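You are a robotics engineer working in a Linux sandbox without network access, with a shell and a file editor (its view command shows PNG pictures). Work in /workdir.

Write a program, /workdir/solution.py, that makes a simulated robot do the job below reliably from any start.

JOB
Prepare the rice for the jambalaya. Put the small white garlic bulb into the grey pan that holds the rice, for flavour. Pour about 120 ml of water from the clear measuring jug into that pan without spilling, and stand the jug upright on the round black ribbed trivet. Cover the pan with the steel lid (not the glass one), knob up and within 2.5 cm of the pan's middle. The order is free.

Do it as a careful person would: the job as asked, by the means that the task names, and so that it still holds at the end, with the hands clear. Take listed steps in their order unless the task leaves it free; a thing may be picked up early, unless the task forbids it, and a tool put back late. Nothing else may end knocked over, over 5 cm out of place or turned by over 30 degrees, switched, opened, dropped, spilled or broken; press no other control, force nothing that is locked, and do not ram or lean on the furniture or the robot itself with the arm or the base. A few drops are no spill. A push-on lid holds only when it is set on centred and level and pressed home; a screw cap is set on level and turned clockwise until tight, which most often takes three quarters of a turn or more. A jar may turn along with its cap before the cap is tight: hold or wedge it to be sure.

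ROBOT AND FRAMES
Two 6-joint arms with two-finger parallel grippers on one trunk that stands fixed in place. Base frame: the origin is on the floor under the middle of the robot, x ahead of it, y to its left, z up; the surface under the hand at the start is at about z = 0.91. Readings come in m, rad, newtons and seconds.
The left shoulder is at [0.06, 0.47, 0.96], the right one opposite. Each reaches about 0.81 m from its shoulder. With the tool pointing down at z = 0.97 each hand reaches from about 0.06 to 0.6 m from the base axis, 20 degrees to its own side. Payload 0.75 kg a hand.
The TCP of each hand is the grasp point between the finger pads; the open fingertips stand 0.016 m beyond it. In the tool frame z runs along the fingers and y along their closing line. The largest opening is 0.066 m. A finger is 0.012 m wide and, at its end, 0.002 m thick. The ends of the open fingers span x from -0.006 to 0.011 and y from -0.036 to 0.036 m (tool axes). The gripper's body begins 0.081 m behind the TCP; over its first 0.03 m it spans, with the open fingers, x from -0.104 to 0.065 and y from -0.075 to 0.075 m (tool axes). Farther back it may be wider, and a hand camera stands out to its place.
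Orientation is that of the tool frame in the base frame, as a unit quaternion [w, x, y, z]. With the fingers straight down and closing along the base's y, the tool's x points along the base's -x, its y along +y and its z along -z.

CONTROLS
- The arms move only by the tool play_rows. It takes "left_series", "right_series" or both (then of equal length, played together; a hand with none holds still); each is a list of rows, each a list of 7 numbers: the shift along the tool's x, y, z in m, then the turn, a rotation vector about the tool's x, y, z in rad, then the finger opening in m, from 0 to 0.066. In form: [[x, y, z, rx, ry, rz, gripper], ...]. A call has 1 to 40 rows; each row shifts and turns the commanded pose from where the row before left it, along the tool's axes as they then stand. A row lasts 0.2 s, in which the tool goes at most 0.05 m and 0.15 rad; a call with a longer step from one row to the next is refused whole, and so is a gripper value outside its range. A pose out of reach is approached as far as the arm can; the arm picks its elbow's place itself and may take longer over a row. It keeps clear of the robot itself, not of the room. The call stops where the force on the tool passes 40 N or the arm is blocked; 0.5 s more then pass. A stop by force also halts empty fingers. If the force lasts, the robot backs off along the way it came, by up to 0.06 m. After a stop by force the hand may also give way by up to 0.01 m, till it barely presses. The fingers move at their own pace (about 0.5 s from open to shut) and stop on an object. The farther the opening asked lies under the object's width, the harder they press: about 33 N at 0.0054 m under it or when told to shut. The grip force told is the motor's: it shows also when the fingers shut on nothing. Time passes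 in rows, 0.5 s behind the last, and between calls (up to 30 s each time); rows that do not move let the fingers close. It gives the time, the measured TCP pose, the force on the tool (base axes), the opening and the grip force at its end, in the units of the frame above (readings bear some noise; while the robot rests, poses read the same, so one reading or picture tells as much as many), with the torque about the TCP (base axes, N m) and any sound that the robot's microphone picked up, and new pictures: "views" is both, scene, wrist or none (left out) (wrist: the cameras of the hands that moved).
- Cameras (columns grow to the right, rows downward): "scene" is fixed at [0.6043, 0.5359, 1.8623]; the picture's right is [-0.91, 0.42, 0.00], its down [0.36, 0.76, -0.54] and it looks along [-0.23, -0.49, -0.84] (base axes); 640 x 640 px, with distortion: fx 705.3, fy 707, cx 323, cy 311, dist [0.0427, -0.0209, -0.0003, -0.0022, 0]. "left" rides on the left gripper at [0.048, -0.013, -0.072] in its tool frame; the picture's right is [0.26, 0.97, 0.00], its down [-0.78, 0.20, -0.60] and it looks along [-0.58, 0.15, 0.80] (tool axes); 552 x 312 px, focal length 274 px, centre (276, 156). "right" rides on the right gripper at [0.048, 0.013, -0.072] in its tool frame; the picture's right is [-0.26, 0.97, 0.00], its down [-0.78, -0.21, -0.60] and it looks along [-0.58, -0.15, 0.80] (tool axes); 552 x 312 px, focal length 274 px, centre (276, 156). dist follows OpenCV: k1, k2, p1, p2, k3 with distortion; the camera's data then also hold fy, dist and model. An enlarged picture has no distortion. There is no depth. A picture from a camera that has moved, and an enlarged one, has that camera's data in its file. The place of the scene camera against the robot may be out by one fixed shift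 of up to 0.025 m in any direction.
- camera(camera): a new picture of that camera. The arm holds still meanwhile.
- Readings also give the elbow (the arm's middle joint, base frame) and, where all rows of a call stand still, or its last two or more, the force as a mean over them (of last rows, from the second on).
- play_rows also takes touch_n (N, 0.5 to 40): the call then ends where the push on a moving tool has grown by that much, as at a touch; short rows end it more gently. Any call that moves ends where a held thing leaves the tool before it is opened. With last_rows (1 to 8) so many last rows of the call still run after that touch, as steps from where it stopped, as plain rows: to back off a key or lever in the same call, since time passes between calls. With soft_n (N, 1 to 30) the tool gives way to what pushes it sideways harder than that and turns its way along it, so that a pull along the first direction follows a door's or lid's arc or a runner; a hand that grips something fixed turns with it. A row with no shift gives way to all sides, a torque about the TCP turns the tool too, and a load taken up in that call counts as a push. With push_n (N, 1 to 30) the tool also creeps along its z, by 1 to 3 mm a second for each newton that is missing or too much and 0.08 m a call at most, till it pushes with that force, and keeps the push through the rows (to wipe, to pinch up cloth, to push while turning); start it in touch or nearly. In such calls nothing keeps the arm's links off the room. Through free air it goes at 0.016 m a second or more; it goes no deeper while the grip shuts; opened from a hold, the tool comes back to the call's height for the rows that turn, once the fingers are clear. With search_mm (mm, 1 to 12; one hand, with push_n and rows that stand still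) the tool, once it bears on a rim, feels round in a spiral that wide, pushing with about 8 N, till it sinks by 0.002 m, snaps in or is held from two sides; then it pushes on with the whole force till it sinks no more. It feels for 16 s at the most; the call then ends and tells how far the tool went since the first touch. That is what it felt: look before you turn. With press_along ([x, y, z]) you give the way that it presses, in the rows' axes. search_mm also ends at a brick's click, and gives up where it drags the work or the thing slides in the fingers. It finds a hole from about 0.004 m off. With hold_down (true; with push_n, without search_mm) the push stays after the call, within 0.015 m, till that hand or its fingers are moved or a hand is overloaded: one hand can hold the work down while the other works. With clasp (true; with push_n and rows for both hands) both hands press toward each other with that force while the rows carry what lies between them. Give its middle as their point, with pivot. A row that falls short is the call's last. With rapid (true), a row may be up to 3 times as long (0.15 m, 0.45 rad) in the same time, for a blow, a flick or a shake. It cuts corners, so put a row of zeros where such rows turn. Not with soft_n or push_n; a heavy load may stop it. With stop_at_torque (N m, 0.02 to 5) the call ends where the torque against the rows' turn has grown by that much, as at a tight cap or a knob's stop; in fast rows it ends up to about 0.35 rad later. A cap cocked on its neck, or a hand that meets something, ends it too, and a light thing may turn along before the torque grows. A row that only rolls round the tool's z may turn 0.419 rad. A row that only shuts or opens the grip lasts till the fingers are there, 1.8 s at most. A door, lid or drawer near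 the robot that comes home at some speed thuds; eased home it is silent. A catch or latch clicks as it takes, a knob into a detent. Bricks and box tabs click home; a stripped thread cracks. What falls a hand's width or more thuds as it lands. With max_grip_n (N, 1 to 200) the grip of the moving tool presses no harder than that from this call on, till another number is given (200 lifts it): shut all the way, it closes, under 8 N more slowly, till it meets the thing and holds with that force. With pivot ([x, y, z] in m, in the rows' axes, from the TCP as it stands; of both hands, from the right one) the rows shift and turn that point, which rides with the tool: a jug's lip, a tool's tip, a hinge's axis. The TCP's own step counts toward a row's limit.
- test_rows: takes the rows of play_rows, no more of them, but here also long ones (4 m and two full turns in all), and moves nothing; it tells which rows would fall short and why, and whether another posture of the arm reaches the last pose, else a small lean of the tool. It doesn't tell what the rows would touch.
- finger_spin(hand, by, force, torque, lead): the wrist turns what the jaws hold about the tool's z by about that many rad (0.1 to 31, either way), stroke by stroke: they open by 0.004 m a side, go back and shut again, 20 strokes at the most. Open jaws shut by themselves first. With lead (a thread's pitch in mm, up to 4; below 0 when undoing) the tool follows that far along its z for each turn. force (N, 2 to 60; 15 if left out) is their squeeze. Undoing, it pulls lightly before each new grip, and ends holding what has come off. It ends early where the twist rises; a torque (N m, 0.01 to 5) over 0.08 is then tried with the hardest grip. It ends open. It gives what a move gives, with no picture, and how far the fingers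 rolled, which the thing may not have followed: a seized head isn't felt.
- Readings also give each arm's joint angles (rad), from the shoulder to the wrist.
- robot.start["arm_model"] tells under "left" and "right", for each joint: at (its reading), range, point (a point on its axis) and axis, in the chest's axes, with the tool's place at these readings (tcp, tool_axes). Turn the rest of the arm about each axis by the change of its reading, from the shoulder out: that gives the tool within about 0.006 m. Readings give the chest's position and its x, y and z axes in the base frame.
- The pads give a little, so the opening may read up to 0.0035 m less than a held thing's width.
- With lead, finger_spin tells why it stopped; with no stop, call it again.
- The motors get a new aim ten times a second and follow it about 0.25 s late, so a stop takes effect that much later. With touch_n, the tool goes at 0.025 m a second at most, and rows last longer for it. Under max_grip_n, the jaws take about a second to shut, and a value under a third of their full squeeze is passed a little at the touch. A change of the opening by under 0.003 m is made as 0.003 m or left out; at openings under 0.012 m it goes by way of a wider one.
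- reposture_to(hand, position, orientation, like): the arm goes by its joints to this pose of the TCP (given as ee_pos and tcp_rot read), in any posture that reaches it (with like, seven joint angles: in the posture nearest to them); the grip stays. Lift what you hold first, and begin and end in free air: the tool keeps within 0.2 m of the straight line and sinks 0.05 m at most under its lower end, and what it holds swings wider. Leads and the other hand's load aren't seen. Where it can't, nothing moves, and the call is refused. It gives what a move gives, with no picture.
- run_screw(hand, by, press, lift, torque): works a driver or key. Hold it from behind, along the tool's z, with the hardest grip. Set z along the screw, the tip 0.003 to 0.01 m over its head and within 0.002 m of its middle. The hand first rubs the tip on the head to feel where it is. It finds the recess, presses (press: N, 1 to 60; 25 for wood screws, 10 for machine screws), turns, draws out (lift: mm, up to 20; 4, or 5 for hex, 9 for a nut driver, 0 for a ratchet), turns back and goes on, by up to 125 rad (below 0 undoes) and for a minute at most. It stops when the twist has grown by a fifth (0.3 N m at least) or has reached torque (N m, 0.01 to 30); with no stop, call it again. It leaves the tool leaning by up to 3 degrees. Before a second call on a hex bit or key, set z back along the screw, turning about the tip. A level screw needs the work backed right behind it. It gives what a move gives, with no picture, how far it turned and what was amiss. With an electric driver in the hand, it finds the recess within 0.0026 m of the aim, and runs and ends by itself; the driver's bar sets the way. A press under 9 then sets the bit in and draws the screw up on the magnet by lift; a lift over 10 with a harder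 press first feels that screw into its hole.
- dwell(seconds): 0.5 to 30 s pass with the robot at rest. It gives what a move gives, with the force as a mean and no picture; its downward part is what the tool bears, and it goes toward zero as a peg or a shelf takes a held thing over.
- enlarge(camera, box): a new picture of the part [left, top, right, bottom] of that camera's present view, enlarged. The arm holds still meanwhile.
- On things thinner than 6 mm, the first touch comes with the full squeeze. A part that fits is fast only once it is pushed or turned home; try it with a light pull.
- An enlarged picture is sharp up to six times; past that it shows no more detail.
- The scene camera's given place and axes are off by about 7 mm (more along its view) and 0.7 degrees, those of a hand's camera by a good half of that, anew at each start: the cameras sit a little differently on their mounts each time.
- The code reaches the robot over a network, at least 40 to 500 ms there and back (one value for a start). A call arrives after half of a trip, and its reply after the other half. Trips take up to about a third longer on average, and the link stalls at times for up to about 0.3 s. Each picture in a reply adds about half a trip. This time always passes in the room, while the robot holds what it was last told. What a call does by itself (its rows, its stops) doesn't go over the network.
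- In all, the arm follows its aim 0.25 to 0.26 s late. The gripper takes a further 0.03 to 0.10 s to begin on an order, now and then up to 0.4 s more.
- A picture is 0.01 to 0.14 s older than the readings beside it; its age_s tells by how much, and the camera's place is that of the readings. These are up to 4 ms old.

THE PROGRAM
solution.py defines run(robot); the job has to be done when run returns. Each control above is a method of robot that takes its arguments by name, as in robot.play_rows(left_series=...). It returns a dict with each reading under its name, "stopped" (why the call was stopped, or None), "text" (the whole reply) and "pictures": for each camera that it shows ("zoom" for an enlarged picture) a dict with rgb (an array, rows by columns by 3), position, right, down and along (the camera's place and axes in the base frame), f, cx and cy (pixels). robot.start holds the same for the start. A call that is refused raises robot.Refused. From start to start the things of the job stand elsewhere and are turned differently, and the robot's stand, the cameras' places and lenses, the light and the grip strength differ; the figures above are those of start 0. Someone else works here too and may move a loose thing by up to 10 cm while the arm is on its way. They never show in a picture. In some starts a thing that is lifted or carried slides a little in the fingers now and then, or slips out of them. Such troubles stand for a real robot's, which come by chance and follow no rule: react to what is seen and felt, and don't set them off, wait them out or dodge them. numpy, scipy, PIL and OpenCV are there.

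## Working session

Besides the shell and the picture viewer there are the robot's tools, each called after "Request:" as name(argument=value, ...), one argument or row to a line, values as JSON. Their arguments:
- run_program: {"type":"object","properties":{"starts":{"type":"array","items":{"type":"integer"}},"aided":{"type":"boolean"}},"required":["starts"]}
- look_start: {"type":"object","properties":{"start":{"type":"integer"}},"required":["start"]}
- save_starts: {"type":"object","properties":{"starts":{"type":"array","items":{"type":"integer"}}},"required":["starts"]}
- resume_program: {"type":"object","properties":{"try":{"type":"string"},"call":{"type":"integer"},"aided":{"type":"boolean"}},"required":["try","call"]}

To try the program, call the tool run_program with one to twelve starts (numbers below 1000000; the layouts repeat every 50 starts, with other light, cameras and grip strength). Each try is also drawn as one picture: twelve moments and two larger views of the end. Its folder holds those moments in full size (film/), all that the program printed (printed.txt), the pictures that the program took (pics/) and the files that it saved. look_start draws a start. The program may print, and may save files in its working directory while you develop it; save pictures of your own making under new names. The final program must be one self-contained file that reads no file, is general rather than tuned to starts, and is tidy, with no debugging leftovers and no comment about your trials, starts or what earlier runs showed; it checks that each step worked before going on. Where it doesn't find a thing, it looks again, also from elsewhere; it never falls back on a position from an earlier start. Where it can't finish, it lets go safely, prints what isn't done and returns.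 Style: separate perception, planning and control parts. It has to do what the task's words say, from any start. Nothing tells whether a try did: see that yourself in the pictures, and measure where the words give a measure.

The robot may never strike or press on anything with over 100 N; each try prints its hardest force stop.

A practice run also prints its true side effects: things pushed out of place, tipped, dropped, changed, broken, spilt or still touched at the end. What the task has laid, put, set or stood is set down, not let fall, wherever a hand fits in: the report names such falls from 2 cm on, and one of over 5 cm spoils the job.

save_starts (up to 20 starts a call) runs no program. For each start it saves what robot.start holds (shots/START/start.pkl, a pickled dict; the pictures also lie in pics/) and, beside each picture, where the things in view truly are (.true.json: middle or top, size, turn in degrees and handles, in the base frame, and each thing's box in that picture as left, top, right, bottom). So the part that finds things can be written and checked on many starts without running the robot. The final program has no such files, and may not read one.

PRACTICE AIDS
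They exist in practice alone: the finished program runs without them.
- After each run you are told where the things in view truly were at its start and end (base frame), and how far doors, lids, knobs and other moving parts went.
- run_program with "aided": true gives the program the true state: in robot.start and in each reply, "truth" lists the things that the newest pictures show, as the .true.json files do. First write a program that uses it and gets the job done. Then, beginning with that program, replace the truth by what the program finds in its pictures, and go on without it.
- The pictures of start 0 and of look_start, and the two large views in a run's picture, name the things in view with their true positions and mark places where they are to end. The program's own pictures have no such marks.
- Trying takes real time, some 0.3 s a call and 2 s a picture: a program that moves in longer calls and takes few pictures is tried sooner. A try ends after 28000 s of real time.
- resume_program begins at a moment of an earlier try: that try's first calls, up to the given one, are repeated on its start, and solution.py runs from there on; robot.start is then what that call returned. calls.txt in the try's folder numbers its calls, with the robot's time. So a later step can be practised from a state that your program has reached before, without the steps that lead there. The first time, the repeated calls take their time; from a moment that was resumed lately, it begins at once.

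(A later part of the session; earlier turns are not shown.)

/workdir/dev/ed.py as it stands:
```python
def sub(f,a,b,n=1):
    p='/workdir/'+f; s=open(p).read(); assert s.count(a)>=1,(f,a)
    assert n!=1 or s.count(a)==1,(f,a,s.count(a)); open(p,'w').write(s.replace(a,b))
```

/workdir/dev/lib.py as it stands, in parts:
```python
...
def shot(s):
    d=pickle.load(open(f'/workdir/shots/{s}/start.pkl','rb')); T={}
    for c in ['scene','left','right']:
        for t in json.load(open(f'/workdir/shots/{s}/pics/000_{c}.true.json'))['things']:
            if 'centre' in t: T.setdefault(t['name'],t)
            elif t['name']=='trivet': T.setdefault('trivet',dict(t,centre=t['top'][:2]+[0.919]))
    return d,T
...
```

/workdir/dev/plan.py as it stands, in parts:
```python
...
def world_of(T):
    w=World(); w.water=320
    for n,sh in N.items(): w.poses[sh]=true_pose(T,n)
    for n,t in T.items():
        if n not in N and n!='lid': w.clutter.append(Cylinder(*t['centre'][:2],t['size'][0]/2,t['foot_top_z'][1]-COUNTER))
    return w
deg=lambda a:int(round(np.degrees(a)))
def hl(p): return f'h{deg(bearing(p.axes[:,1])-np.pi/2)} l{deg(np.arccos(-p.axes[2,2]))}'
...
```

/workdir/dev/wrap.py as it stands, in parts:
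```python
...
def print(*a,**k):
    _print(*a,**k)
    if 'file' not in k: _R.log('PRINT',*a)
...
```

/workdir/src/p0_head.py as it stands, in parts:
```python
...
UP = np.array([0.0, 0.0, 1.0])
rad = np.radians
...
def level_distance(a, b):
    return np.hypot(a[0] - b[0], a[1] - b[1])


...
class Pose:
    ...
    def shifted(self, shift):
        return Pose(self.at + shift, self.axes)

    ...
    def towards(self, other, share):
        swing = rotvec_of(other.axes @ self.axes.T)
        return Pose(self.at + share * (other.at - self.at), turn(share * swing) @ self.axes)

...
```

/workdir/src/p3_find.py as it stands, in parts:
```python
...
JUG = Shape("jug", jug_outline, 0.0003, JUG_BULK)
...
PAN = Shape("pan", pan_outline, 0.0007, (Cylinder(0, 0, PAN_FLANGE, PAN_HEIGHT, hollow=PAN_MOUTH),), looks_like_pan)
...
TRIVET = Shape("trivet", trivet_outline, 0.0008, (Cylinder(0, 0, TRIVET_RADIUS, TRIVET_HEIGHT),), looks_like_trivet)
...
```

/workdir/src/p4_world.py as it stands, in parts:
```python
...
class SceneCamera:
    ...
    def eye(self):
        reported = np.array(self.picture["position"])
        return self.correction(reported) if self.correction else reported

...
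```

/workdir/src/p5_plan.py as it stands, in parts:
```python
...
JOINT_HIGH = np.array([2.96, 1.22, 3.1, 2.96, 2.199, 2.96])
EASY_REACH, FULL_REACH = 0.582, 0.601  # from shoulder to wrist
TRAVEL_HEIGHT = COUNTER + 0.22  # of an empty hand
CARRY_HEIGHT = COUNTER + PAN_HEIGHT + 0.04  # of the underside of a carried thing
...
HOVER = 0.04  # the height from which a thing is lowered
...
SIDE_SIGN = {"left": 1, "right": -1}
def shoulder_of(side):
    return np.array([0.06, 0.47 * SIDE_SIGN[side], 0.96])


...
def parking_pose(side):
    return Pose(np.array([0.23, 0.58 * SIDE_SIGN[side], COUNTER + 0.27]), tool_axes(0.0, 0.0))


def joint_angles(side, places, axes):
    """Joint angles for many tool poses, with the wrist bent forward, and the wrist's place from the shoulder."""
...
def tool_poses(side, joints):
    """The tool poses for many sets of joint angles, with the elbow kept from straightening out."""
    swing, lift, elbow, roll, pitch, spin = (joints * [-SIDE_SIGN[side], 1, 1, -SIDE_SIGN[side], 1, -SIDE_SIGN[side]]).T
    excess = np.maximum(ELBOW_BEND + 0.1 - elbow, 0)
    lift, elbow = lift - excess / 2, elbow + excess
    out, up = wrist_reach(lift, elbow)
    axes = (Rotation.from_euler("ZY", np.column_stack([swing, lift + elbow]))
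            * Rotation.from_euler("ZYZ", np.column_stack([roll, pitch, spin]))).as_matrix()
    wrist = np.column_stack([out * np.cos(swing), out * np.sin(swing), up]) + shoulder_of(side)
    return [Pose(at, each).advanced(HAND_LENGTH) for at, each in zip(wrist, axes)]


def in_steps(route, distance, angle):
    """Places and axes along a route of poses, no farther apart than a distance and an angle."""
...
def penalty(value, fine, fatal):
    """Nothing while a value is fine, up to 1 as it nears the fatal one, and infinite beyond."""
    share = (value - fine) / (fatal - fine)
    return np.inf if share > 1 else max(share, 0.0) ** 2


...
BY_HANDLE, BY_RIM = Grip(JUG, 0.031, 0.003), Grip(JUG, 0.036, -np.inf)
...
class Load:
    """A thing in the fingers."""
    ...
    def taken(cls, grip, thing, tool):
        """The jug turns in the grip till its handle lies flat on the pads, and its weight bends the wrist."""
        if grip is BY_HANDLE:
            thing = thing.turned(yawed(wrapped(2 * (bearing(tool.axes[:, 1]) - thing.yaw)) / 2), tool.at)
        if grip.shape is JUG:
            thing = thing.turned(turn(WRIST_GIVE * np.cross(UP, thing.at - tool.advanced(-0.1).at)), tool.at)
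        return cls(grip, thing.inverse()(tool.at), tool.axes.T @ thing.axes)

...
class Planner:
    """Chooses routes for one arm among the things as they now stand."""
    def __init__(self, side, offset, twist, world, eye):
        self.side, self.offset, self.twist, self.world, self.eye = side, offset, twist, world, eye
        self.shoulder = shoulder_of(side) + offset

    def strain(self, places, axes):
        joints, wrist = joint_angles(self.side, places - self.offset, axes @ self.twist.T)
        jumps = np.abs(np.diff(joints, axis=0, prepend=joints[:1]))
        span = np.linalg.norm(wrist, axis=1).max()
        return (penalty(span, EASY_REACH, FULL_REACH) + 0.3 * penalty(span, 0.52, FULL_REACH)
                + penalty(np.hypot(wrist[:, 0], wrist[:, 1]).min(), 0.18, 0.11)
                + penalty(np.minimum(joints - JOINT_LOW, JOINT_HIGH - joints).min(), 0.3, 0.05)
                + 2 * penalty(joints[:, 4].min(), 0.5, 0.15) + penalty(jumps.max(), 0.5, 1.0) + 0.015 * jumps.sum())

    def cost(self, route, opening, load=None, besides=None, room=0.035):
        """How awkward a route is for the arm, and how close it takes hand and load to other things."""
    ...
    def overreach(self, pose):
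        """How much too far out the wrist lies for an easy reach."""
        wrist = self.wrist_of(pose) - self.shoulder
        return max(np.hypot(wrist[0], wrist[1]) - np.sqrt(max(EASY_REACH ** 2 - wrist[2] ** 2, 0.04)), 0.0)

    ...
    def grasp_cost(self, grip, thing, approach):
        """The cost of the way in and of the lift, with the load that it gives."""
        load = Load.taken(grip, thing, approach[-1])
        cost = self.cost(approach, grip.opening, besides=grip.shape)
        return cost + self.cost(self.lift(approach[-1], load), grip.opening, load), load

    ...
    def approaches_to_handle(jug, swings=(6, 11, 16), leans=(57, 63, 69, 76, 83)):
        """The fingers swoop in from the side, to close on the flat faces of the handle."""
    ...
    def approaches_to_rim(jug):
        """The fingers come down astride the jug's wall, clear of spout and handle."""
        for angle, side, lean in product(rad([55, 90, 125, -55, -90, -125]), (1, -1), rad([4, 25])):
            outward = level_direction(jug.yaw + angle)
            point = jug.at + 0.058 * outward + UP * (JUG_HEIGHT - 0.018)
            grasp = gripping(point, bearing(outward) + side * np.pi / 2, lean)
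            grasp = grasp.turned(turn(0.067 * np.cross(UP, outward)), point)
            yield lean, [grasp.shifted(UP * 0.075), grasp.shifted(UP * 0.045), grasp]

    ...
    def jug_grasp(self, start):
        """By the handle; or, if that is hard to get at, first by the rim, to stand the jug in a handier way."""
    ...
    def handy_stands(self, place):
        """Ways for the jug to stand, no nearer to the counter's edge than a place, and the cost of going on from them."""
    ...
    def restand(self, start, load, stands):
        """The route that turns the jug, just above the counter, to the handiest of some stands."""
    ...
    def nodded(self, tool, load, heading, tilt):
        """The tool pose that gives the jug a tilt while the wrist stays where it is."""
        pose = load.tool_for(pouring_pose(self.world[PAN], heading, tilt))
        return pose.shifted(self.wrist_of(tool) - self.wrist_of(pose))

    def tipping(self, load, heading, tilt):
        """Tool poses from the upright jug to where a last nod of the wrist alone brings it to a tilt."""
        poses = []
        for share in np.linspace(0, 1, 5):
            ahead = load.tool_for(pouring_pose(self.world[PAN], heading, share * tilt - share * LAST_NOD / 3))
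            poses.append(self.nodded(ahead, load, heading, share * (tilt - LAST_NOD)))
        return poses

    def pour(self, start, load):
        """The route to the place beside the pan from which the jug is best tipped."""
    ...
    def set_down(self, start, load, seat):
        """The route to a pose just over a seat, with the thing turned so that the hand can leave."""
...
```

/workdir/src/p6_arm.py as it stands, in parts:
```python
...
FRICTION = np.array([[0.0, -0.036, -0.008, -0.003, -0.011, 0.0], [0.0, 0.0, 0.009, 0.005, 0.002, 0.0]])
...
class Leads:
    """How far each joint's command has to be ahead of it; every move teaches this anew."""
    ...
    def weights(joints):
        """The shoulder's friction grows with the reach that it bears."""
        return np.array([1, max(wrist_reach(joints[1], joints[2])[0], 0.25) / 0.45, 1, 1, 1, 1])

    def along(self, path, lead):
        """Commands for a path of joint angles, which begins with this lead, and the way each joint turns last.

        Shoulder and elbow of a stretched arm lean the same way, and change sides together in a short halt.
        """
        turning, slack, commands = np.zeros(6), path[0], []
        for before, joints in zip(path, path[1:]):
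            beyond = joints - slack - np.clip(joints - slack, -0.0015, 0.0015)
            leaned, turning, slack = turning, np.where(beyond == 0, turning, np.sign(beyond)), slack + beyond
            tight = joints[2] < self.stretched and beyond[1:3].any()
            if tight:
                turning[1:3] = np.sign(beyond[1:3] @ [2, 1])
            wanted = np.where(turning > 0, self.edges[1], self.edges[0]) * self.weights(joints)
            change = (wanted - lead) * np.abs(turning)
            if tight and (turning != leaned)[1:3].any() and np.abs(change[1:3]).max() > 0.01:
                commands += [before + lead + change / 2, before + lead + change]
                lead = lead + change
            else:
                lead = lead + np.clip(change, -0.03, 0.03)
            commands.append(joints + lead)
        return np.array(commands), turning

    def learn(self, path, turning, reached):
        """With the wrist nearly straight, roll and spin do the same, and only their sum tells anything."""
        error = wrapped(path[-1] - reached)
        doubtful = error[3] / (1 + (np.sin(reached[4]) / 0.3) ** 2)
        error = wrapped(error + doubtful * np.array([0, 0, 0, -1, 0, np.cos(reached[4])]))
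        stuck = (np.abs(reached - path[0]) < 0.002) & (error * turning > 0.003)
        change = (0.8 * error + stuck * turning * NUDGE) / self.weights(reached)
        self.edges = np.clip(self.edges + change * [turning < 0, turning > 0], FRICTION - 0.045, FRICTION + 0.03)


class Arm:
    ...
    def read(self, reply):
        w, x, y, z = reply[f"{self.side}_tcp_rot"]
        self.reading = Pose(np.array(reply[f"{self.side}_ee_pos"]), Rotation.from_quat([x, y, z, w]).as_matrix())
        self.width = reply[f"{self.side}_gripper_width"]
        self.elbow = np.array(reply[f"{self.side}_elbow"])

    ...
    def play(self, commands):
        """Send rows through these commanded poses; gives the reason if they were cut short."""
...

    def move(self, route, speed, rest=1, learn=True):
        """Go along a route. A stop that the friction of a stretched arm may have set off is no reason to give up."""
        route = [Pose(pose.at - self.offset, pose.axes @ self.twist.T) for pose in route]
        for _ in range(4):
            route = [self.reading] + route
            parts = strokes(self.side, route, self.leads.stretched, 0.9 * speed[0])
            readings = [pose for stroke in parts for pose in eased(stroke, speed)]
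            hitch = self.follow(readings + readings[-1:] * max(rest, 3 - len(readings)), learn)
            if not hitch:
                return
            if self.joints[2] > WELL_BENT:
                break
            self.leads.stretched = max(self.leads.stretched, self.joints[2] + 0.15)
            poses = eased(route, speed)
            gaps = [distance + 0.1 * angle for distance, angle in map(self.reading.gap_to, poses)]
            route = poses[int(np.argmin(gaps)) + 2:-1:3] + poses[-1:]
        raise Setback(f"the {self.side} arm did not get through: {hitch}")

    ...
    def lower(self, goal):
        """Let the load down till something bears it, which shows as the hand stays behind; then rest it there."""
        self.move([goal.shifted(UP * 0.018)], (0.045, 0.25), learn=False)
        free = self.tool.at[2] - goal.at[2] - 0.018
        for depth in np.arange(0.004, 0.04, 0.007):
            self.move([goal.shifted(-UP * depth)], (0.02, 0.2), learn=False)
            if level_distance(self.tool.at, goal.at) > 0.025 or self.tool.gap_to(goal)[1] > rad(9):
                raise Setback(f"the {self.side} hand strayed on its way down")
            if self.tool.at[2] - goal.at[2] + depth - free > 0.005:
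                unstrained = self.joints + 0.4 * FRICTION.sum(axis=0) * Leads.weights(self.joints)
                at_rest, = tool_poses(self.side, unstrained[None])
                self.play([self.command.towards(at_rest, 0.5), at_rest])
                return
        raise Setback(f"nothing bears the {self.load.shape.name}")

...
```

```bash
cd /workdir; cat > dev/span.py <<'EOF'
sys_argv=__import__('sys').argv; args=sys_argv[1:]; del sys_argv[1:]
exec(open('/workdir/dev/plan.py').read())
for s in map(int,args):
    d,T=shot(s); w=world_of(T); eye=np.array(d['pictures']['scene']['position'])
    R=Planner('right',np.zeros(3),np.eye(3),w,eye); print(s,'pan',w[PAN].at,'dist %.3f'%level_distance(w[PAN].at,shoulder_of('right')))
    jug=w[JUG]
    for k,(b,ap) in enumerate(R.approaches_to_handle(jug,[11],[69,83])):
        ld=Load.taken(BY_HANDLE,jug,ap[-1]); o=[]
        for h in range(0,360,12):
            tilt=rad(66); sw=R.tipping(ld,rad(h),tilt); sw=sw+[R.nodded(sw[-1],ld,rad(h),tilt)]
            pl,ax=in_steps(sw,.025,.12); q,wr=joint_angles('right',pl,ax); sp=np.linalg.norm(wr,axis=1).max()
            if sp<0.6: o.append(f'{h}:e{q[:,2].min():.2f} p{q[:,4].min():.1f}-{q[:,4].max():.1f} s{R.strain(pl,ax):.1f} c{R.cost(sw,ld.opening,ld,room=0.012):.1f}')
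        print('  ',k,' | '.join(o))
EOF
python3 dev/span.py 27 12 17 44; python3 dev/tau.py 018_start27 right 79 90
```

```text
27 pan [0.599 0.013 0.91 ] dist 0.724
   0 276:e0.62 p0.3-1.0 s1.3 c1.3 | 288:e0.67 p0.2-0.8 s2.2 c2.2 | 300:e0.55 p0.5-0.6 s0.9 c0.9
   1 252:e0.76 p1.1-1.3 s0.2 c0.2 | 264:e0.97 p0.8-1.0 s0.1 c0.1 | 276:e1.04 p0.4-0.7 s0.2 c0.2 | 288:e1.01 p0.1-0.4 sinf cinf | 300:e0.84 p0.1-0.3 sinf cinf
   2 144:e0.56 p0.5-0.6 s0.9 c0.9 | 156:e0.67 p0.2-0.8 s2.2 c2.2 | 168:e0.62 p0.3-1.1 s1.3 c1.3
   3 144:e0.85 p0.1-0.3 sinf cinf | 156:e1.01 p0.1-0.4 sinf cinf | 168:e1.04 p0.4-0.7 s0.2 c0.2 | 180:e0.97 p0.8-1.0 s0.1 c0.1 | 192:e0.76 p1.1-1.3 s0.2 c0.2
12 pan [ 0.554 -0.031  0.91 ] dist 0.661
   0 252:e0.84 p1.0-1.6 s0.2 c0.2 | 264:e1.05 p0.6-1.3 s0.1 c0.1 | 276:e1.16 p0.2-1.0 s1.4 c1.4 | 288:e1.18 p0.1-0.7 sinf cinf | 300:e1.12 p0.3-0.4 s0.6 c0.6 | 312:e0.50 p0.3-0.8 s1.9 c1.9
   1 228:e0.56 p1.8-1.9 s0.9 c0.9 | 240:e1.00 p1.5-1.6 s0.1 c0.1 | 252:e1.23 p1.1-1.3 s0.1 c0.1 | 264:e1.36 p0.8-1.0 s0.1 c0.1 | 276:e1.41 p0.4-0.7 s0.2 c0.2 | 288:e1.38 p0.2-0.4 sinf cinf | 300:e1.27 p0.0-0.4 sinf cinf | 312:e0.83 p0.2-0.6 s1.3 c1.3
   2 132:e0.58 p0.3-0.7 s1.5 c1.5 | 144:e1.13 p0.3-0.4 s0.7 c0.7 | 156:e1.18 p0.1-0.7 sinf cinf | 168:e1.15 p0.2-1.0 s1.2 c1.2 | 180:e1.04 p0.6-1.3 s0.1 c0.1 | 192:e0.83 p1.0-1.6 s0.2 c0.2
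   3 132:e0.88 p0.2-0.6 s1.5 c1.5 | 144:e1.28 p0.0-0.4 sinf cinf | 156:e1.39 p0.2-0.4 sinf cinf | 168:e1.41 p0.4-0.7 s0.1 c0.1 | 180:e1.36 p0.8-1.0 s0.1 c0.1 | 192:e1.22 p1.1-1.3 s0.1 c0.1 | 204:e0.98 p1.5-1.6 s0.1 c0.1 | 216:e0.51 p1.8-1.9 s1.1 c1.1
17 pan [ 0.546 -0.027  0.91 ] dist 0.658
   0 252:e0.86 p1.0-1.6 s0.2 c0.2 | 264:e1.06 p0.6-1.3 s0.1 c0.1 | 276:e1.17 p0.2-1.0 s1.2 c1.2 | 288:e1.20 p0.1-0.7 sinf cinf | 300:e1.15 p0.3-0.4 s0.7 c0.7 | 312:e0.62 p0.3-0.7 s1.4 c1.4
   1 228:e0.56 p1.8-1.9 s0.8 c0.8 | 240:e1.01 p1.5-1.6 s0.1 c0.1 | 252:e1.24 p1.1-1.3 s0.1 c0.1 | 264:e1.37 p0.8-1.0 s0.1 c0.1 | 276:e1.43 p0.4-0.7 s0.1 c0.1 | 288:e1.40 p0.2-0.4 sinf cinf | 300:e1.30 p0.0-0.4 sinf cinf | 312:e0.90 p0.2-0.6 s1.5 c1.5
   2 132:e0.55 p0.3-0.7 s1.7 c1.7 | 144:e1.14 p0.3-0.4 s0.7 c0.7 | 156:e1.20 p0.1-0.7 sinf cinf | 168:e1.18 p0.2-1.0 s1.4 c1.4 | 180:e1.07 p0.6-1.3 s0.1 c0.1 | 192:e0.87 p1.0-1.6 s0.2 c0.2
   3 132:e0.86 p0.2-0.6 s1.3 c1.3 | 144:e1.29 p0.0-0.4 sinf cinf | 156:e1.40 p0.2-0.4 sinf cinf | 168:e1.43 p0.4-0.7 s0.2 c0.2 | 180:e1.38 p0.8-1.0 s0.1 c0.1 | 192:e1.25 p1.1-1.3 s0.1 c0.1 | 204:e1.02 p1.5-1.6 s0.1 c0.1 | 216:e0.60 p1.8-1.9 s0.7 c0.7
44 pan [ 0.552 -0.005  0.91 ] dist 0.677
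   0 252:e0.62 p1.0-1.6 s0.6 c0.6 | 264:e0.91 p0.6-1.3 s0.2 c0.2 | 276:e1.04 p0.3-1.0 s0.9 c0.9 | 288:e1.08 p0.1-0.8 sinf cinf | 300:e1.03 p0.3-0.5 s0.6 c0.6
   1 240:e0.82 p1.5-1.6 s0.2 c0.2 | 252:e1.11 p1.2-1.4 s0.1 c0.1 | 264:e1.26 p0.8-1.1 s0.1 c0.1 | 276:e1.33 p0.5-0.7 s0.1 c0.1 | 288:e1.31 p0.2-0.4 sinf cinf | 300:e1.20 p0.0-0.3 sinf cinf | 312:e0.79 p0.2-0.5 s1.7 c1.7
   2 144:e1.01 p0.4-0.4 s0.4 c0.4 | 156:e1.08 p0.1-0.7 sinf cinf | 168:e1.06 p0.2-1.0 s1.5 c1.5 | 180:e0.95 p0.6-1.3 s0.2 c0.2 | 192:e0.71 p1.0-1.6 s0.3 c0.3
   3 132:e0.58 p0.3-0.6 s1.6 c1.6 | 144:e1.17 p0.0-0.4 sinf cinf | 156:e1.29 p0.1-0.3 sinf cinf | 168:e1.33 p0.4-0.7 s0.2 c0.2 | 180:e1.29 p0.7-1.0 s0.1 c0.1 | 192:e1.15 p1.1-1.3 s0.1 c0.1 | 204:e0.90 p1.5-1.6 s0.2 c0.2
79   0.006 q [1.21 0.74 0.76] dq [ 0 87 10] lead [ -3 -17  -4] tau [ 0.07 -1.61 -0.49] |F| 5
81   0.006 q [1.21 0.73 0.79] dq [ 0 -1 28] lead [ -1 -34   3] tau [ 0.5   1.58 -0.31] |F| 13
82   0.006 q [1.21 0.74 0.79] dq [ 2  0 -1] lead [ -1 -47   8] tau [ 0.4   2.6  -0.36] |F| 19
83   0.006 q [1.21 0.73 0.8 ] dq [ 1 -1 14] lead [ -1 -60   4] tau [1.4  4.94 0.2 ] |F| 26
84   0.006 q [1.21 0.73 0.79] dq [ 0 -1 -8] lead [ -2 -74 -12] tau [-0.44  7.23  3.56] |F| 13
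86 S 0.005 q [1.04 0.72 0.65] dq [-170  -11 -141] lead [0 0 0] tau [-0.27  0.85 -0.22] |F| 9
87 S 0.006 q [1.04 0.72 0.66] dq [3 1 2] lead [0 0 0] tau [-0.25  0.08  1.67] |F| 24
88 S 0.005 q [1.04 0.72 0.66] dq [ 0 -3  5] lead [0 0 0] tau [0.06 0.85 1.16] |F| 11
89 S 0.005 q [1.04 0.72 0.67] dq [0 3 5] lead [0 0 0] tau [-0.52  0.32  1.37] |F| 17
90 S 0.005 q [1.04 0.72 0.67] dq [ 1 -2  7] lead [0 0 0] tau [0.22 0.48 1.36] |F| 16
```

```bash
cd /workdir; python3 - <<'EOF'
import sys; sys.path.insert(0,'/workdir/dev')
from ed import sub
s=open('src/p6_arm.py').read()
a=s.index('        turning, slack, commands = np.zeros(6), path[0], []'); b=s.index('    def learn(')
s=s[:a]+'''        turning, leaning, slack, commands = np.zeros(6), np.zeros(6), path[0], []
        for before, joints in zip(path, path[1:]):
            beyond = joints - slack - np.clip(joints - slack, -0.0015, 0.0015)
            leaned, slack = leaning, slack + beyond
            turning, leaning = (np.where(beyond == 0, last, np.sign(beyond)) for last in (turning, leaning))
            tight = joints[2] < self.stretched and beyond[1:3].any()
            if tight:
                leaning[1:3] = np.sign(beyond[1:3] @ [2, 1])
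            share = 0.5 + leaning * np.where(leaning == turning, 0.5, 0.37)
            wanted = (self.edges[0] + share * (self.edges[1] - self.edges[0])) * self.weights(joints)
            change = (wanted - lead) * np.abs(leaning)
            if tight and (leaning != leaned)[1:3].any() and np.abs(change[1:3]).max() > 0.01:
                commands += [before + lead + change / 2, before + lead + change]
                lead = lead + change
            else:
                lead = lead + np.clip(change, -0.03, 0.03)
            commands.append(joints + lead)
        return np.array(commands), turning

'''+s[b:]
open('src/p6_arm.py','w').write(s)
sub('src/p6_arm.py','''            self.leads.stretched = max(self.leads.stretched, self.joints[2] + 0.15)
''','''            self.leads.stretched = max(self.leads.stretched, self.joints[2] + 0.15)
            self.hold_with(self.leads.edges.mean(axis=0))
''')
sub('src/p6_arm.py','''                unstrained = self.joints + 0.4 * FRICTION.sum(axis=0) * Leads.weights(self.joints)
                at_rest, = tool_poses(self.side, unstrained[None])
                self.play([self.command.towards(at_rest, 0.5), at_rest])
                return
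''','''                self.hold_with(0.4 * FRICTION.sum(axis=0))
                return
''')
sub('src/p6_arm.py','''    def move(self, route''','''    def hold_with(self, leads):
        """Stay in place, with leads that set no joint going."""
        self.play(tool_poses(self.side, [self.joints + leads * Leads.weights(self.joints)]) * 2)

    def move(self, route''')
sub('src/p5_plan.py','''    swing, lift, elbow, roll, pitch, spin = (joints * [-SIDE_SIGN[side], 1, 1, -SIDE_SIGN[side], 1, -SIDE_SIGN[side]]).T
''','''    mirror = -SIDE_SIGN[side]
    swing, lift, elbow, roll, pitch, spin = np.multiply(joints, [mirror, 1, 1, mirror, 1, mirror]).T
''')
sub('src/p5_plan.py','''EASY_REACH, FULL_REACH = 0.582, 0.601  # from shoulder to wrist
''','''REACH = {"left": (0.582, 0.601), "right": (0.545, 0.58)}  # of the wrist: easy and utmost; the right bears the jug
''')
sub('src/p5_plan.py','''        self.shoulder = shoulder_of(side) + offset
''','''        self.shoulder, (self.easy_reach, self.full_reach) = shoulder_of(side) + offset, REACH[side]
''')
sub('src/p5_plan.py','penalty(span, EASY_REACH, FULL_REACH) + 0.3 * penalty(span, 0.52, FULL_REACH)','penalty(span, self.easy_reach, self.full_reach) + 0.3 * penalty(span, 0.5, self.full_reach)')
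sub('src/p5_plan.py','EASY_REACH ** 2','self.easy_reach ** 2')
EOF
(python3 dev/plan.py j 0 25 > /tmp/a.txt &  python3 dev/plan.py j 25 50 > /tmp/b.txt; wait); cat /tmp/a.txt /tmp/b.txt
```

```text
0: J yaw -111 2.7 h-15 l57 pour -60 0.8 triv 0.1 1.2s
1: J yaw -178 1.2 h81 l83 pour -156 0.6 triv 0.0 3.3s
2: J yaw 177 1.5 h81 l83 pour 180 0.4 triv 0.1 3.1s
3: J yaw 98 1.2 h-3 l57 pour 156 0.5 triv 0.2 4.5s
4: J yaw -90 1.5 h6 l57 pour -84 0.3 triv 0.1 1.0s
5: J yaw -143 0.6 h-244 l69 pour -168 0.3 triv 0.1 4.1s
6: J yaw 77 1.6 h-24 l63 pour 156 0.6 triv 0.3 4.1s
7: J yaw -82 2.4 RIM h-262 l6 to [ 0.  0. -0.] -120 0.6 then 1.5 True 13.6s
8: J yaw -77 2.7 h24 l83 pour -72 1.5 triv 0.3 3.3s
9: J yaw 85 1.2 h-16 l57 pour 156 0.6 triv 0.2 4.8s
10: J yaw -85 2.8 RIM h-265 l6 to [0. 0. 0.] -160 1.0 then 0.9 True 14.6s
11: J yaw -1 3.2 RIM h-1 l6 to [0. 0. 0.] -120 1.0 then 1.0 True 10.6s
12: J yaw -129 1.3 h-28 l69 pour -96 0.6 triv 0.0 2.6s
13: J yaw -112 1.2 h-11 l63 pour -96 0.4 triv 0.0 1.5s
14: J yaw -115 1.4 h-14 l69 pour -84 0.4 triv 0.0 2.5s
15: J yaw 107 1.1 h6 l57 pour 156 0.5 triv 0.2 3.5s
16: J yaw 99 1.2 h-2 l57 pour 156 0.6 triv 0.1 2.8s
17: J yaw -92 1.8 h4 l69 pour -96 0.7 triv 0.0 1.1s
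18: J yaw 89 3.7 h-12 l69 pour 156 2.9 triv 0.4 7.3s
19: J yaw -70 0.9 h31 l57 pour -60 0.4 triv 0.1 3.2s
20: J yaw -90 1.8 h6 l57 pour -60 0.4 triv 0.1 1.0s
21: J yaw -76 2.4 RIM h-256 l6 to [0. 0. 0.] -120 0.6 then 1.4 True 13.0s
22: J yaw -177 0.9 h82 l69 pour 180 0.5 triv 0.1 4.1s
23: J yaw -40 1.2 h61 l57 pour -84 0.7 triv 0.0 4.0s
24: J yaw -100 3.0 h-4 l57 pour -96 0.7 triv 0.0 0.9s
25: J yaw 109 1.2 h8 l57 pour 156 0.5 triv 0.2 4.7s
26: J yaw -137 1.1 h-36 l57 pour -108 0.3 triv 0.0 1.9s
27: J yaw 71 inf 4.0s
28: J yaw -103 1.5 h-2 l69 pour -84 0.6 triv 0.0 3.2s
29: J yaw 163 2.0 h67 l76 pour -168 0.5 triv 0.0 1.4s
30: J yaw 149 9.5 h43 l76 pour 156 4.5 triv 1.1 4.7s
31: J yaw -82 2.6 RIM h-262 l6 to [ 0.  0. -0.] -140 0.7 then 1.2 True 14.1s
32: J yaw -8 1.5 h-267 l57 pour -48 0.8 triv 0.1 3.7s
33: J yaw -70 1.1 h36 l63 pour -96 0.4 triv 0.0 2.2s
34: J yaw -89 3.2 RIM h-269 l6 to [-0.  0.  0.] -160 1.4 then 0.9 True 15.5s
35: J yaw -38 0.8 h63 l57 pour -48 0.4 triv 0.1 4.2s
36: J yaw 47 2.5 RIM h12 l6 to [0. 0. 0.] -140 0.5 then 1.4 True 12.3s
37: J yaw 122 1.3 h21 l57 pour 168 0.6 triv 0.1 2.5s
38: J yaw -101 1.2 h0 l57 pour -84 0.6 triv 0.0 2.2s
39: J yaw 126 1.3 h25 l57 pour 156 0.4 triv 0.1 1.9s
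40: J yaw -87 1.3 h9 l63 pour -96 0.4 triv 0.0 1.0s
41: J yaw -60 1.1 h41 l57 pour -60 0.5 triv 0.1 2.0s
42: J yaw 137 1.6 h31 l57 pour 168 0.5 triv 0.1 2.0s
43: J yaw 99 1.9 h-2 l69 pour 156 1.2 triv 0.2 2.8s
44: J yaw -130 1.9 h-29 l76 pour -96 0.7 triv 0.0 2.9s
45: J yaw -84 1.5 h17 l57 pour -60 0.7 triv 0.1 1.4s
46: J yaw -68 0.8 h33 l57 pour -48 0.3 triv 0.1 3.3s
47: J yaw 175 1.0 h79 l69 pour -156 0.3 triv 0.1 3.1s
48: J yaw -3 inf 6.7s
49: J yaw -61 1.7 h40 l63 pour -60 1.1 triv 0.3 2.3s
```

```bash
cd /workdir; python3 - <<'EOF'
import sys; sys.path.insert(0,'/workdir/dev')
from ed import sub
sub('src/p5_plan.py','''REACH = {"left": (0.582, 0.601), "right": (0.545, 0.58)}  # of the wrist: easy and utmost; the right bears the jug
''','''FULL_REACH = 0.601  # from shoulder to wrist
EASY_REACH = {"left": 0.582, "right": 0.545}  # the right arm has the jug to bear
''')
sub('src/p5_plan.py','''        self.shoulder, (self.easy_reach, self.full_reach) = shoulder_of(side) + offset, REACH[side]
''','''        self.shoulder, self.easy_reach = shoulder_of(side) + offset, EASY_REACH[side]
''')
sub('src/p5_plan.py','''        return (penalty(span, self.easy_reach, self.full_reach) + 0.3 * penalty(span, 0.5, self.full_reach)
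''','''        stretch = penalty(span, self.easy_reach, FULL_REACH) * 100 * (FULL_REACH - self.easy_reach)
        return (stretch + 0.3 * penalty(span, 0.5, FULL_REACH)
''')
sub('src/p5_plan.py','(1, -1), rad([4, 25])):','(1, -1), rad([4, 25, 45])):')
EOF
cat > dev/plan2.py <<'EOF'
args=__import__('sys').argv[1:]; del __import__('sys').argv[1:]
exec(open('/workdir/dev/plan.py').read())
def el(route,side='right'):
    pl,ax=in_steps(route,.025,.12); return joint_angles(side,pl,ax)[0][:,2].min()
for s in map(int,args):
    d,T=shot(s); w=world_of(T); eye=np.array(d['pictures']['scene']['position']); t0=time.time()
    R=Planner('right',np.zeros(3),np.eye(3),w,eye); o=f'{s}: yaw {deg(w[JUG].yaw)}'
    for k in range(2):
        p=R.jug_grasp(parking_pose('right')); o+=f' cost {p.cost:.1f}'
        if p.grip is BY_RIM:
            g=p.route[-1]; ld=Load.taken(BY_RIM,w[JUG],g); q=R.restand(g.shifted(UP*0.04),ld,R.handy_stands(w[JUG].at)); j=(q.route[-1]@ld.in_tool).shifted(-UP*HOVER)
            o+=f' RIM {hl(g)} e{el(q.route):.2f} to {((j.at-w[JUG].at)*1000).round()} {deg(j.yaw)} {q.cost:.1f}'; w.poses[JUG]=j; continue
        if p.grip is BY_HANDLE:
            g=p.route[-1]; ld=Load.taken(BY_HANDLE,w[JUG],g); up=R.lift(g,ld); q=R.pour(up[-1],ld); u=R.set_down(q.route[-1],ld,w.jug_seat); h=(q.route[-1]@ld.in_tool).yaw
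            o+=f' {hl(g)} e{el(up):.2f} pour {deg(h)} {q.cost:.1f} e{el(q.route):.2f}/{el(R.tipping(ld,h,rad(66))):.2f} triv {u.cost:.1f} e{el(u.route):.2f}'
        break
    print(o,f'{time.time()-t0:.0f}s',flush=True)
EOF
(python3 dev/plan2.py $(seq 0 24) > /tmp/a.txt &  python3 dev/plan2.py $(seq 25 49) > /tmp/b.txt; wait); cat /tmp/a.txt /tmp/b.txt
```

```text
0: yaw -111 cost 2.6 h-15 l57 e2.14 pour -60 0.8 e1.10/1.07 triv 0.1 e1.10 1s
1: yaw -178 cost 1.2 h81 l76 e2.24 pour -156 0.7 e2.14/1.14 triv 0.0 e1.63 3s
2: yaw 177 cost 1.5 h81 l83 e2.32 pour 180 0.4 e1.96/1.30 triv 0.1 e1.86 2s
3: yaw 98 cost 1.1 h-3 l57 e1.56 pour 156 0.5 e1.10/1.16 triv 0.1 e1.10 3s
4: yaw -90 cost 1.5 h6 l57 e2.09 pour -84 0.3 e2.09/1.43 triv 0.1 e1.81 1s
5: yaw -143 cost 0.6 h-244 l69 e1.81 pour -156 0.3 e1.81/1.23 triv 0.1 e1.54 2s
6: yaw 77 cost 1.4 h-24 l63 e1.18 pour 156 0.5 e1.10/1.10 triv 0.3 e1.10 2s
7: yaw -82 cost 2.3 RIM h-262 l6 e1.39 to [0. 0. 0.] -160 0.5 cost 0.7 h-261 l69 e2.05 pour -168 0.3 e2.02/1.20 triv 0.1 e1.65 13s
8: yaw -77 cost 3.4 h24 l83 e2.08 pour -72 2.2 e1.62/0.90 triv 0.3 e1.52 5s
9: yaw 85 cost 1.1 h-16 l57 e1.53 pour 156 0.5 e1.10/1.17 triv 0.1 e1.10 3s
10: yaw -85 cost 3.0 RIM h-265 l6 e1.50 to [0. 0. 0.] -160 1.2 cost 0.8 h-261 l76 e2.15 pour -180 0.4 e1.99/1.23 triv 0.1 e1.88 16s
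11: yaw -1 cost 3.2 RIM h-1 l6 e1.29 to [0. 0. 0.] -120 1.1 cost 1.0 h-19 l69 e2.06 pour -96 0.6 e2.01/1.09 triv 0.0 e1.60 12s
12: yaw -129 cost 1.3 h-28 l76 e2.01 pour -96 0.4 e2.01/1.22 triv 0.0 e1.71 4s
13: yaw -112 cost 1.2 h-11 l57 e2.07 pour -60 0.5 e1.10/1.17 triv 0.1 e1.10 2s
14: yaw -115 cost 1.3 h-14 l69 e2.01 pour -84 0.4 e2.01/1.19 triv 0.0 e1.90 3s
15: yaw 107 cost 1.1 h6 l57 e1.58 pour 156 0.4 e1.17/1.27 triv 0.2 e1.17 5s
16: yaw 99 cost 1.2 h-2 l57 e1.62 pour 156 0.6 e1.28/1.12 triv 0.1 e1.28 5s
17: yaw -92 cost 1.9 h4 l69 e2.17 pour -96 0.8 e1.99/1.07 triv 0.0 e1.72 1s
18: yaw 89 cost 4.5 h-12 l69 e1.50 pour 156 3.8 e1.10/0.85 triv 0.4 e1.10 10s
19: yaw -70 cost 0.9 h31 l57 e1.90 pour -60 0.4 e1.47/1.22 triv 0.1 e1.27 4s
20: yaw -90 cost 1.8 h6 l57 e2.10 pour -60 0.4 e1.22/1.17 triv 0.1 e1.22 1s
21: yaw -76 cost 2.4 RIM h-256 l6 e1.57 to [0. 0. 0.] -120 0.6 cost 1.4 h-19 l57 e1.98 pour -84 0.5 e1.98/1.26 triv 0.0 e1.78 14s
22: yaw -177 cost 0.8 h82 l69 e2.17 pour 180 0.5 e2.10/1.30 triv 0.1 e1.68 4s
23: yaw -40 cost 1.2 h61 l57 e1.76 pour -84 0.7 e1.76/1.19 triv 0.0 e1.72 3s
24: yaw -100 cost 3.0 h-4 l57 e2.15 pour -96 0.7 e2.15/1.22 triv 0.0 e1.76 1s
25: yaw 109 cost 1.1 h8 l57 e1.62 pour 156 0.4 e1.10/1.14 triv 0.2 e1.10 5s
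26: yaw -137 cost 1.1 h-36 l57 e2.06 pour -108 0.3 e2.06/1.33 triv 0.0 e1.77 2s
27: yaw 71 cost 8.6 h-25 l76 e1.10 pour 144 5.7 e0.92/0.74 triv 2.0 e0.88 6s
28: yaw -103 cost 1.6 h-2 l69 e2.20 pour -84 0.7 e1.99/1.07 triv 0.0 e1.67 4s
29: yaw 163 cost 2.0 h67 l76 e2.24 pour -168 0.4 e2.07/1.15 triv 0.0 e1.71 2s
30: yaw 149 cost 7.9 RIM h-246 l6 e1.33 to [0. 0. 0.] 120 5.9 cost 5.8 h19 l69 e1.70 pour 156 5.1 e1.03/0.71 triv 0.3 e0.98 19s
31: yaw -82 cost 3.0 h24 l63 e2.10 pour -96 0.8 e1.99/1.26 triv 0.0 e1.85 1s
32: yaw -8 cost 1.4 h-267 l57 e1.32 pour -48 0.8 e1.18/1.27 triv 0.1 e1.18 3s
33: yaw -70 cost 1.1 h36 l63 e2.04 pour -96 0.4 e2.04/1.36 triv 0.0 e1.70 2s
34: yaw -89 cost 3.4 RIM h-269 l6 e1.74 to [0. 0. 0.] -60 1.6 cost 1.9 h41 l63 e2.05 pour -60 1.4 e1.10/0.94 triv 0.1 e1.07 13s
35: yaw -38 cost 0.8 h63 l57 e1.71 pour -48 0.4 e1.45/1.42 triv 0.0 e1.29 5s
36: yaw 47 cost 2.4 RIM h12 l6 e1.25 to [0. 0. 0.] -140 0.5 cost 1.3 h-39 l63 e1.99 pour -96 0.3 e1.99/1.25 triv 0.0 e1.82 18s
37: yaw 122 cost 1.2 h21 l57 e1.77 pour 156 0.6 e1.10/1.09 triv 0.1 e1.05 4s
38: yaw -101 cost 1.2 h0 l57 e2.00 pour -84 0.5 e2.00/1.17 triv 0.0 e1.74 3s
39: yaw 126 cost 1.3 h25 l57 e2.02 pour 156 0.4 e1.31/1.44 triv 0.1 e1.22 3s
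40: yaw -87 cost 1.3 h9 l63 e2.09 pour -96 0.3 e2.09/1.24 triv 0.0 e1.61 1s
41: yaw -60 cost 1.1 h41 l57 e1.98 pour -60 0.5 e1.42/1.08 triv 0.1 e1.24 3s
42: yaw 137 cost 1.6 h31 l57 e1.92 pour 168 0.5 e1.30/1.19 triv 0.1 e1.30 3s
43: yaw 99 cost 1.8 h-2 l69 e1.44 pour 156 1.2 e1.10/1.04 triv 0.1 e1.07 6s
44: yaw -130 cost 1.9 h-29 l76 e2.12 pour -96 0.6 e1.99/1.11 triv 0.0 e1.80 5s
45: yaw -84 cost 1.6 h17 l69 e2.20 pour -84 0.4 e2.01/1.19 triv 0.0 e1.72 3s
46: yaw -68 cost 0.8 h33 l57 e1.98 pour -48 0.3 e1.36/1.35 triv 0.1 e1.20 4s
47: yaw 175 cost 1.0 h79 l69 e2.21 pour -156 0.3 e2.21/1.49 triv 0.1 e1.71 4s
48: yaw -3 cost 5.8 h-262 l69 e1.38 pour -60 4.8 e1.11/0.77 triv 0.3 e1.06 10s
49: yaw -61 cost 2.0 h40 l63 e1.96 pour -60 1.4 e1.17/0.95 triv 0.2 e1.10 4s
```

```bash
cd /workdir; python3 dev/span.py 30 18 48 8 | cut -c1-330; cat > dev/t2.py <<'EOF'
args=__import__('sys').argv[1:]; del __import__('sys').argv[1:]
exec(open('/workdir/dev/plan.py').read())
for s in map(int,args):
    d,T=shot(s); w=world_of(T); eye=np.array(d['pictures']['scene']['position'])
    R=Planner('right',np.zeros(3),np.eye(3),w,eye); jug=w[JUG]; print(s,'jug',jug.at,deg(jug.yaw),'trivet',w[TRIVET].at,[(round(c.x,2),round(c.y,2)) for c in w.clutter])
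    print(' rim',[f'{hl(a[-1])}:{R.grasp_cost(BY_RIM,jug,a)[0]:.1f}' for b,a in R.approaches_to_rim(jug) if R.grasp_cost(BY_RIM,jug,a)[0]<9])
    print(' handle',[f'{hl(a[-1])}:{R.grasp_cost(BY_HANDLE,jug,a)[0]:.1f}' for b,a in R.approaches_to_handle(jug) if R.grasp_cost(BY_HANDLE,jug,a)[0]<9])
    print(' stands',[f'{c:.1f}@{deg(j.yaw)}' for c,j in R.handy_stands(jug.at)])
EOF
python3 dev/t2.py 27 30 18 48 8
```

```text
30 pan [0.517 0.081 0.91 ] dist 0.716
   0 276:e0.59 p0.5-1.2 s4.6 c4.6 | 288:e0.75 p0.2-1.0 s4.4 c4.4 | 300:e0.75 p0.2-0.7 s4.1 c4.1 | 312:e0.52 p0.5-0.6 s5.3 c5.3
   1 252:e0.56 p1.4-1.5 s4.9 c4.9 | 264:e0.91 p1.0-1.2 s1.1 c1.1 | 276:e1.06 p0.7-0.9 s0.2 c0.2 | 288:e1.10 p0.3-0.6 s0.5 c0.5 | 300:e1.03 p0.1-0.3 sinf cinf | 312:e0.84 p0.2-0.4 s3.7 c3.7
   2 156:e0.71 p0.3-0.6 s3.7 c3.7 | 168:e0.76 p0.1-0.8 sinf cinf | 180:e0.67 p0.4-1.1 s3.9 c3.9
   3 144:e0.49 p0.2-0.5 s6.7 c6.7 | 156:e0.98 p0.0-0.3 sinf cinf | 168:e1.09 p0.2-0.5 sinf cinf | 180:e1.09 p0.5-0.8 s0.1 c0.1 | 192:e0.99 p0.9-1.1 s0.5 c0.5 | 204:e0.74 p1.2-1.4 s2.9 c2.9
18 pan [0.52  0.062 0.91 ] dist 0.703
   0 276:e0.76 p0.5-1.2 s2.7 c2.7 | 288:e0.87 p0.2-0.9 s3.4 c3.4 | 300:e0.86 p0.2-0.6 s2.7 c2.7 | 312:e0.61 p0.5-0.6 s4.5 c4.5
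   1 252:e0.76 p1.3-1.5 s2.6 c2.6 | 264:e1.03 p1.0-1.2 s0.3 c0.3 | 276:e1.15 p0.6-0.9 s0.1 c0.1 | 288:e1.18 p0.3-0.6 s0.8 c0.8 | 300:e1.11 p0.1-0.3 sinf cinf | 312:e0.88 p0.1-0.4 sinf cinf
   2 156:e0.85 p0.3-0.6 s2.4 c2.4 | 168:e0.88 p0.1-0.9 sinf cinf | 180:e0.80 p0.4-1.1 s2.5 c2.5 | 192:e0.54 p0.8-1.4 s5.2 c5.2
   3 144:e0.75 p0.2-0.4 s4.5 c4.5 | 156:e1.08 p0.0-0.3 sinf cinf | 168:e1.17 p0.3-0.5 s2.0 c2.0 | 180:e1.17 p0.6-0.8 s0.1 c0.1 | 192:e1.06 p0.9-1.1 s0.2 c0.2 | 204:e0.83 p1.3-1.4 s1.9 c1.9
48 pan [0.546 0.05  0.91 ] dist 0.712
   0 276:e0.71 p0.4-1.2 s3.5 c3.5 | 288:e0.80 p0.1-0.9 sinf cinf | 300:e0.77 p0.3-0.6 s3.2 c3.2
   1 252:e0.75 p1.3-1.4 s2.9 c2.9 | 264:e1.00 p0.9-1.1 s0.4 c0.4 | 276:e1.11 p0.6-0.8 s0.1 c0.1 | 288:e1.12 p0.3-0.5 s1.7 c1.7 | 300:e1.02 p0.0-0.3 sinf cinf | 312:e0.67 p0.2-0.4 s5.2 c5.2
   2 156:e0.78 p0.2-0.7 s3.5 c3.5 | 168:e0.79 p0.2-0.9 s4.2 c4.2 | 180:e0.67 p0.5-1.2 s3.8 c3.8
   3 144:e0.81 p0.2-0.4 s4.0 c4.0 | 156:e1.05 p0.0-0.3 sinf cinf | 168:e1.12 p0.3-0.6 s0.8 c0.8 | 180:e1.10 p0.6-0.9 s0.1 c0.1 | 192:e0.97 p1.0-1.2 s0.7 c0.7 | 204:e0.67 p1.3-1.5 s3.7 c3.7
8 pan [0.495 0.131 0.91 ] dist 0.742
   0 
   1 264:e0.51 p1.1-1.3 s5.4 c5.4 | 276:e0.81 p0.8-1.0 s2.1 c2.1 | 288:e0.90 p0.4-0.7 s1.3 c1.3 | 300:e0.86 p0.1-0.4 sinf cinf | 312:e0.66 p0.2-0.3 s5.5 c5.5
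   2 
   3 156:e0.65 p0.2-0.3 s5.5 c5.5 | 168:e0.86 p0.1-0.4 sinf cinf | 180:e0.90 p0.4-0.7 s1.3 c1.3 | 192:e0.82 p0.8-1.0 s2.1 c2.1 | 204:e0.52 p1.1-1.3 s5.3 c5.3
27 jug [ 0.4918 -0.2553  0.91  ] 71 trivet [ 0.69 -0.24  0.91] [(0.51, -0.6), (0.54, -0.53), (0.53, -0.67), (0.48, -0.75)]
 rim ['h36 l6:2.8', 'h36 l25:0.1', 'h36 l45:0.0', 'h-109 l6:1.2', 'h71 l6:0.3', 'h71 l25:0.1', 'h71 l45:0.0', 'h-74 l6:0.2', 'h-74 l25:0.5', 'h-74 l45:0.8', 'h-254 l6:0.1', 'h-254 l25:0.1', 'h-254 l45:0.1', 'h71 l25:4.0', 'h71 l45:0.1', 'h36 l25:0.1', 'h36 l45:0.0']
 handle ['h-25 l57:4.6', 'h-25 l63:2.2', 'h-25 l69:0.8', 'h-25 l76:0.2', 'h-25 l83:0.1', 'h-30 l63:4.2', 'h-30 l69:2.3', 'h-30 l76:0.9', 'h-30 l83:0.3', 'h-35 l69:5.2', 'h-35 l76:3.3', 'h-35 l83:2.0']
 stands ['8.8@-160', '8.5@-140', '8.8@180', '8.5@-40', '8.6@-160', '8.8@100', '8.6@-120', '8.5@-60', '8.8@160', '8.8@120', '9.0@-160', '8.7@-160']
30 jug [ 0.4211 -0.1767  0.91  ] 149 trivet [ 0.624 -0.281  0.91 ] [(0.46, -0.55), (0.49, -0.48), (0.48, -0.62), (0.43, -0.7), (0.45, -0.8)]
 rim ['h-66 l6:0.2', 'h-66 l25:0.6', 'h-66 l45:1.4', 'h-246 l6:0.1', 'h-246 l25:0.1', 'h-246 l45:0.1', 'h-31 l6:0.1', 'h-31 l25:0.1', 'h-31 l45:0.0', 'h-211 l6:0.2', 'h-211 l25:0.9', 'h4 l6:0.1', 'h4 l25:0.1', 'h4 l45:0.0', 'h-176 l6:0.9', 'h4 l25:0.6', 'h4 l45:0.1', 'h-31 l45:3.4', 'h-246 l45:5.8']
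 handle ['h43 l57:3.2', 'h43 l63:3.3', 'h43 l69:2.8', 'h43 l76:3.1']
 stands ['6.4@-140', '7.0@-140', '6.5@-160', '7.1@-120', '5.9@100', '7.0@-40', '5.9@120', '6.6@180', '7.1@-100', '7.0@-20', '6.4@-140', '7.2@-140']
18 jug [ 0.4338 -0.261   0.91  ] 89 trivet [ 0.629 -0.264  0.91 ] [(0.49, -0.53), (0.46, -0.6), (0.48, -0.67), (0.43, -0.75), (0.45, -0.85)]
 rim ['h-126 l6:1.7', 'h54 l6:0.1', 'h54 l25:0.0', 'h54 l45:0.0', 'h-91 l6:0.2', 'h89 l6:0.1', 'h89 l25:0.0', 'h89 l45:0.0', 'h-56 l6:0.1', 'h-56 l25:0.1', 'h-56 l45:0.0', 'h-236 l6:0.1', 'h-236 l25:0.2', 'h-236 l45:0.4', 'h-56 l25:7.7', 'h-56 l45:3.5', 'h89 l6:7.4', 'h89 l25:1.2', 'h89 l45:0.1', 'h54 l6:1.8', 'h54 l25:0.1', 'h54 l45:0.0', 'h-126 l6:4.8']
 handle ['h-7 l57:0.1', 'h-7 l63:0.1', 'h-7 l69:0.1', 'h-7 l76:0.1', 'h-7 l83:0.1', 'h-12 l57:0.1', 'h-12 l63:0.1', 'h-12 l69:0.1', 'h-12 l76:0.1', 'h-12 l83:0.0', 'h-17 l57:0.1', 'h-17 l63:0.1', 'h-17 l69:0.1', 'h-17 l76:0.0', 'h-17 l83:0.0']
 stands ['4.5@-160', '4.7@-140', '4.6@-40', '4.1@100', '4.7@180', '4.7@-120', '4.1@80', '4.7@-60', '4.1@120', '4.8@160', '4.8@-100', '4.5@-140']
48 jug [ 0.362  -0.2673  0.91  ] -3 trivet [ 0.59 -0.19  0.91] [(0.41, -0.55), (0.44, -0.48), (0.43, -0.62), (0.38, -0.7), (0.4, -0.8), (0.67, -0.57)]
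 rim ['h-218 l6:1.1', 'h-38 l6:0.7', 'h-38 l25:0.2', 'h-38 l45:0.1', 'h-183 l6:0.8', 'h-3 l6:0.3', 'h-3 l25:0.1', 'h-3 l45:0.0', 'h32 l6:0.1', 'h32 l25:0.0', 'h32 l45:0.0', 'h32 l6:0.1', 'h32 l25:0.0', 'h32 l45:0.0', 'h-3 l6:0.1', 'h-3 l25:0.0', 'h-3 l45:0.0', 'h-183 l6:0.4', 'h-38 l6:0.0', 'h-38 l25:0.0', 'h-38 l45:0.0', 'h-218 l6:0.1', 'h-218 l25:0.7']
 handle ['h-267 l57:0.1', 'h-267 l63:0.2', 'h-267 l69:0.3', 'h-267 l76:2.2', 'h-262 l57:0.1', 'h-262 l63:0.3', 'h-262 l69:0.3', 'h-262 l76:2.1', 'h-257 l57:0.2', 'h-257 l63:0.2', 'h-257 l69:0.2', 'h-257 l76:1.3', 'h-257 l83:2.3']
 stands ['5.6@80', '5.6@-140', '5.8@-160', '5.6@100', '5.8@-120', '5.6@120', '5.3@0', '6.1@180', '5.7@-140', '5.8@60', '5.8@-140', '5.7@-140']
8 jug [ 0.3731 -0.0733  0.91  ] -77 trivet [ 0.59 -0.14  0.91] [(0.41, -0.5), (0.44, -0.43), (0.38, -0.65), (0.43, -0.57), (0.4, -0.75), (0.67, -0.52)]
 rim ['h68 l25:0.9', 'h68 l45:0.1', 'h-257 l45:1.9', 'h-42 l6:0.6', 'h-42 l25:0.6', 'h-42 l45:0.4', 'h-222 l6:0.5', 'h-222 l25:0.2', 'h-222 l45:0.1', 'h-77 l6:2.4', 'h-257 l6:1.0', 'h-257 l25:0.1', 'h-257 l45:0.0', 'h68 l6:5.1', 'h68 l25:0.1', 'h68 l45:0.0']
 handle ['h19 l57:0.1', 'h19 l63:0.1', 'h19 l69:0.1', 'h19 l76:0.1', 'h19 l83:0.1', 'h24 l57:0.3', 'h24 l63:0.2', 'h24 l69:0.1', 'h24 l76:0.1', 'h24 l83:0.1', 'h29 l57:1.4', 'h29 l63:1.1', 'h29 l69:0.7', 'h29 l76:0.5', 'h29 l83:0.7']
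 stands ['inf@-120', 'inf@-140', 'inf@-100', 'inf@-160', 'inf@120', 'inf@140', 'inf@-80', 'inf@-40', 'inf@-20', 'inf@180', 'inf@-120', 'inf@-140']
```

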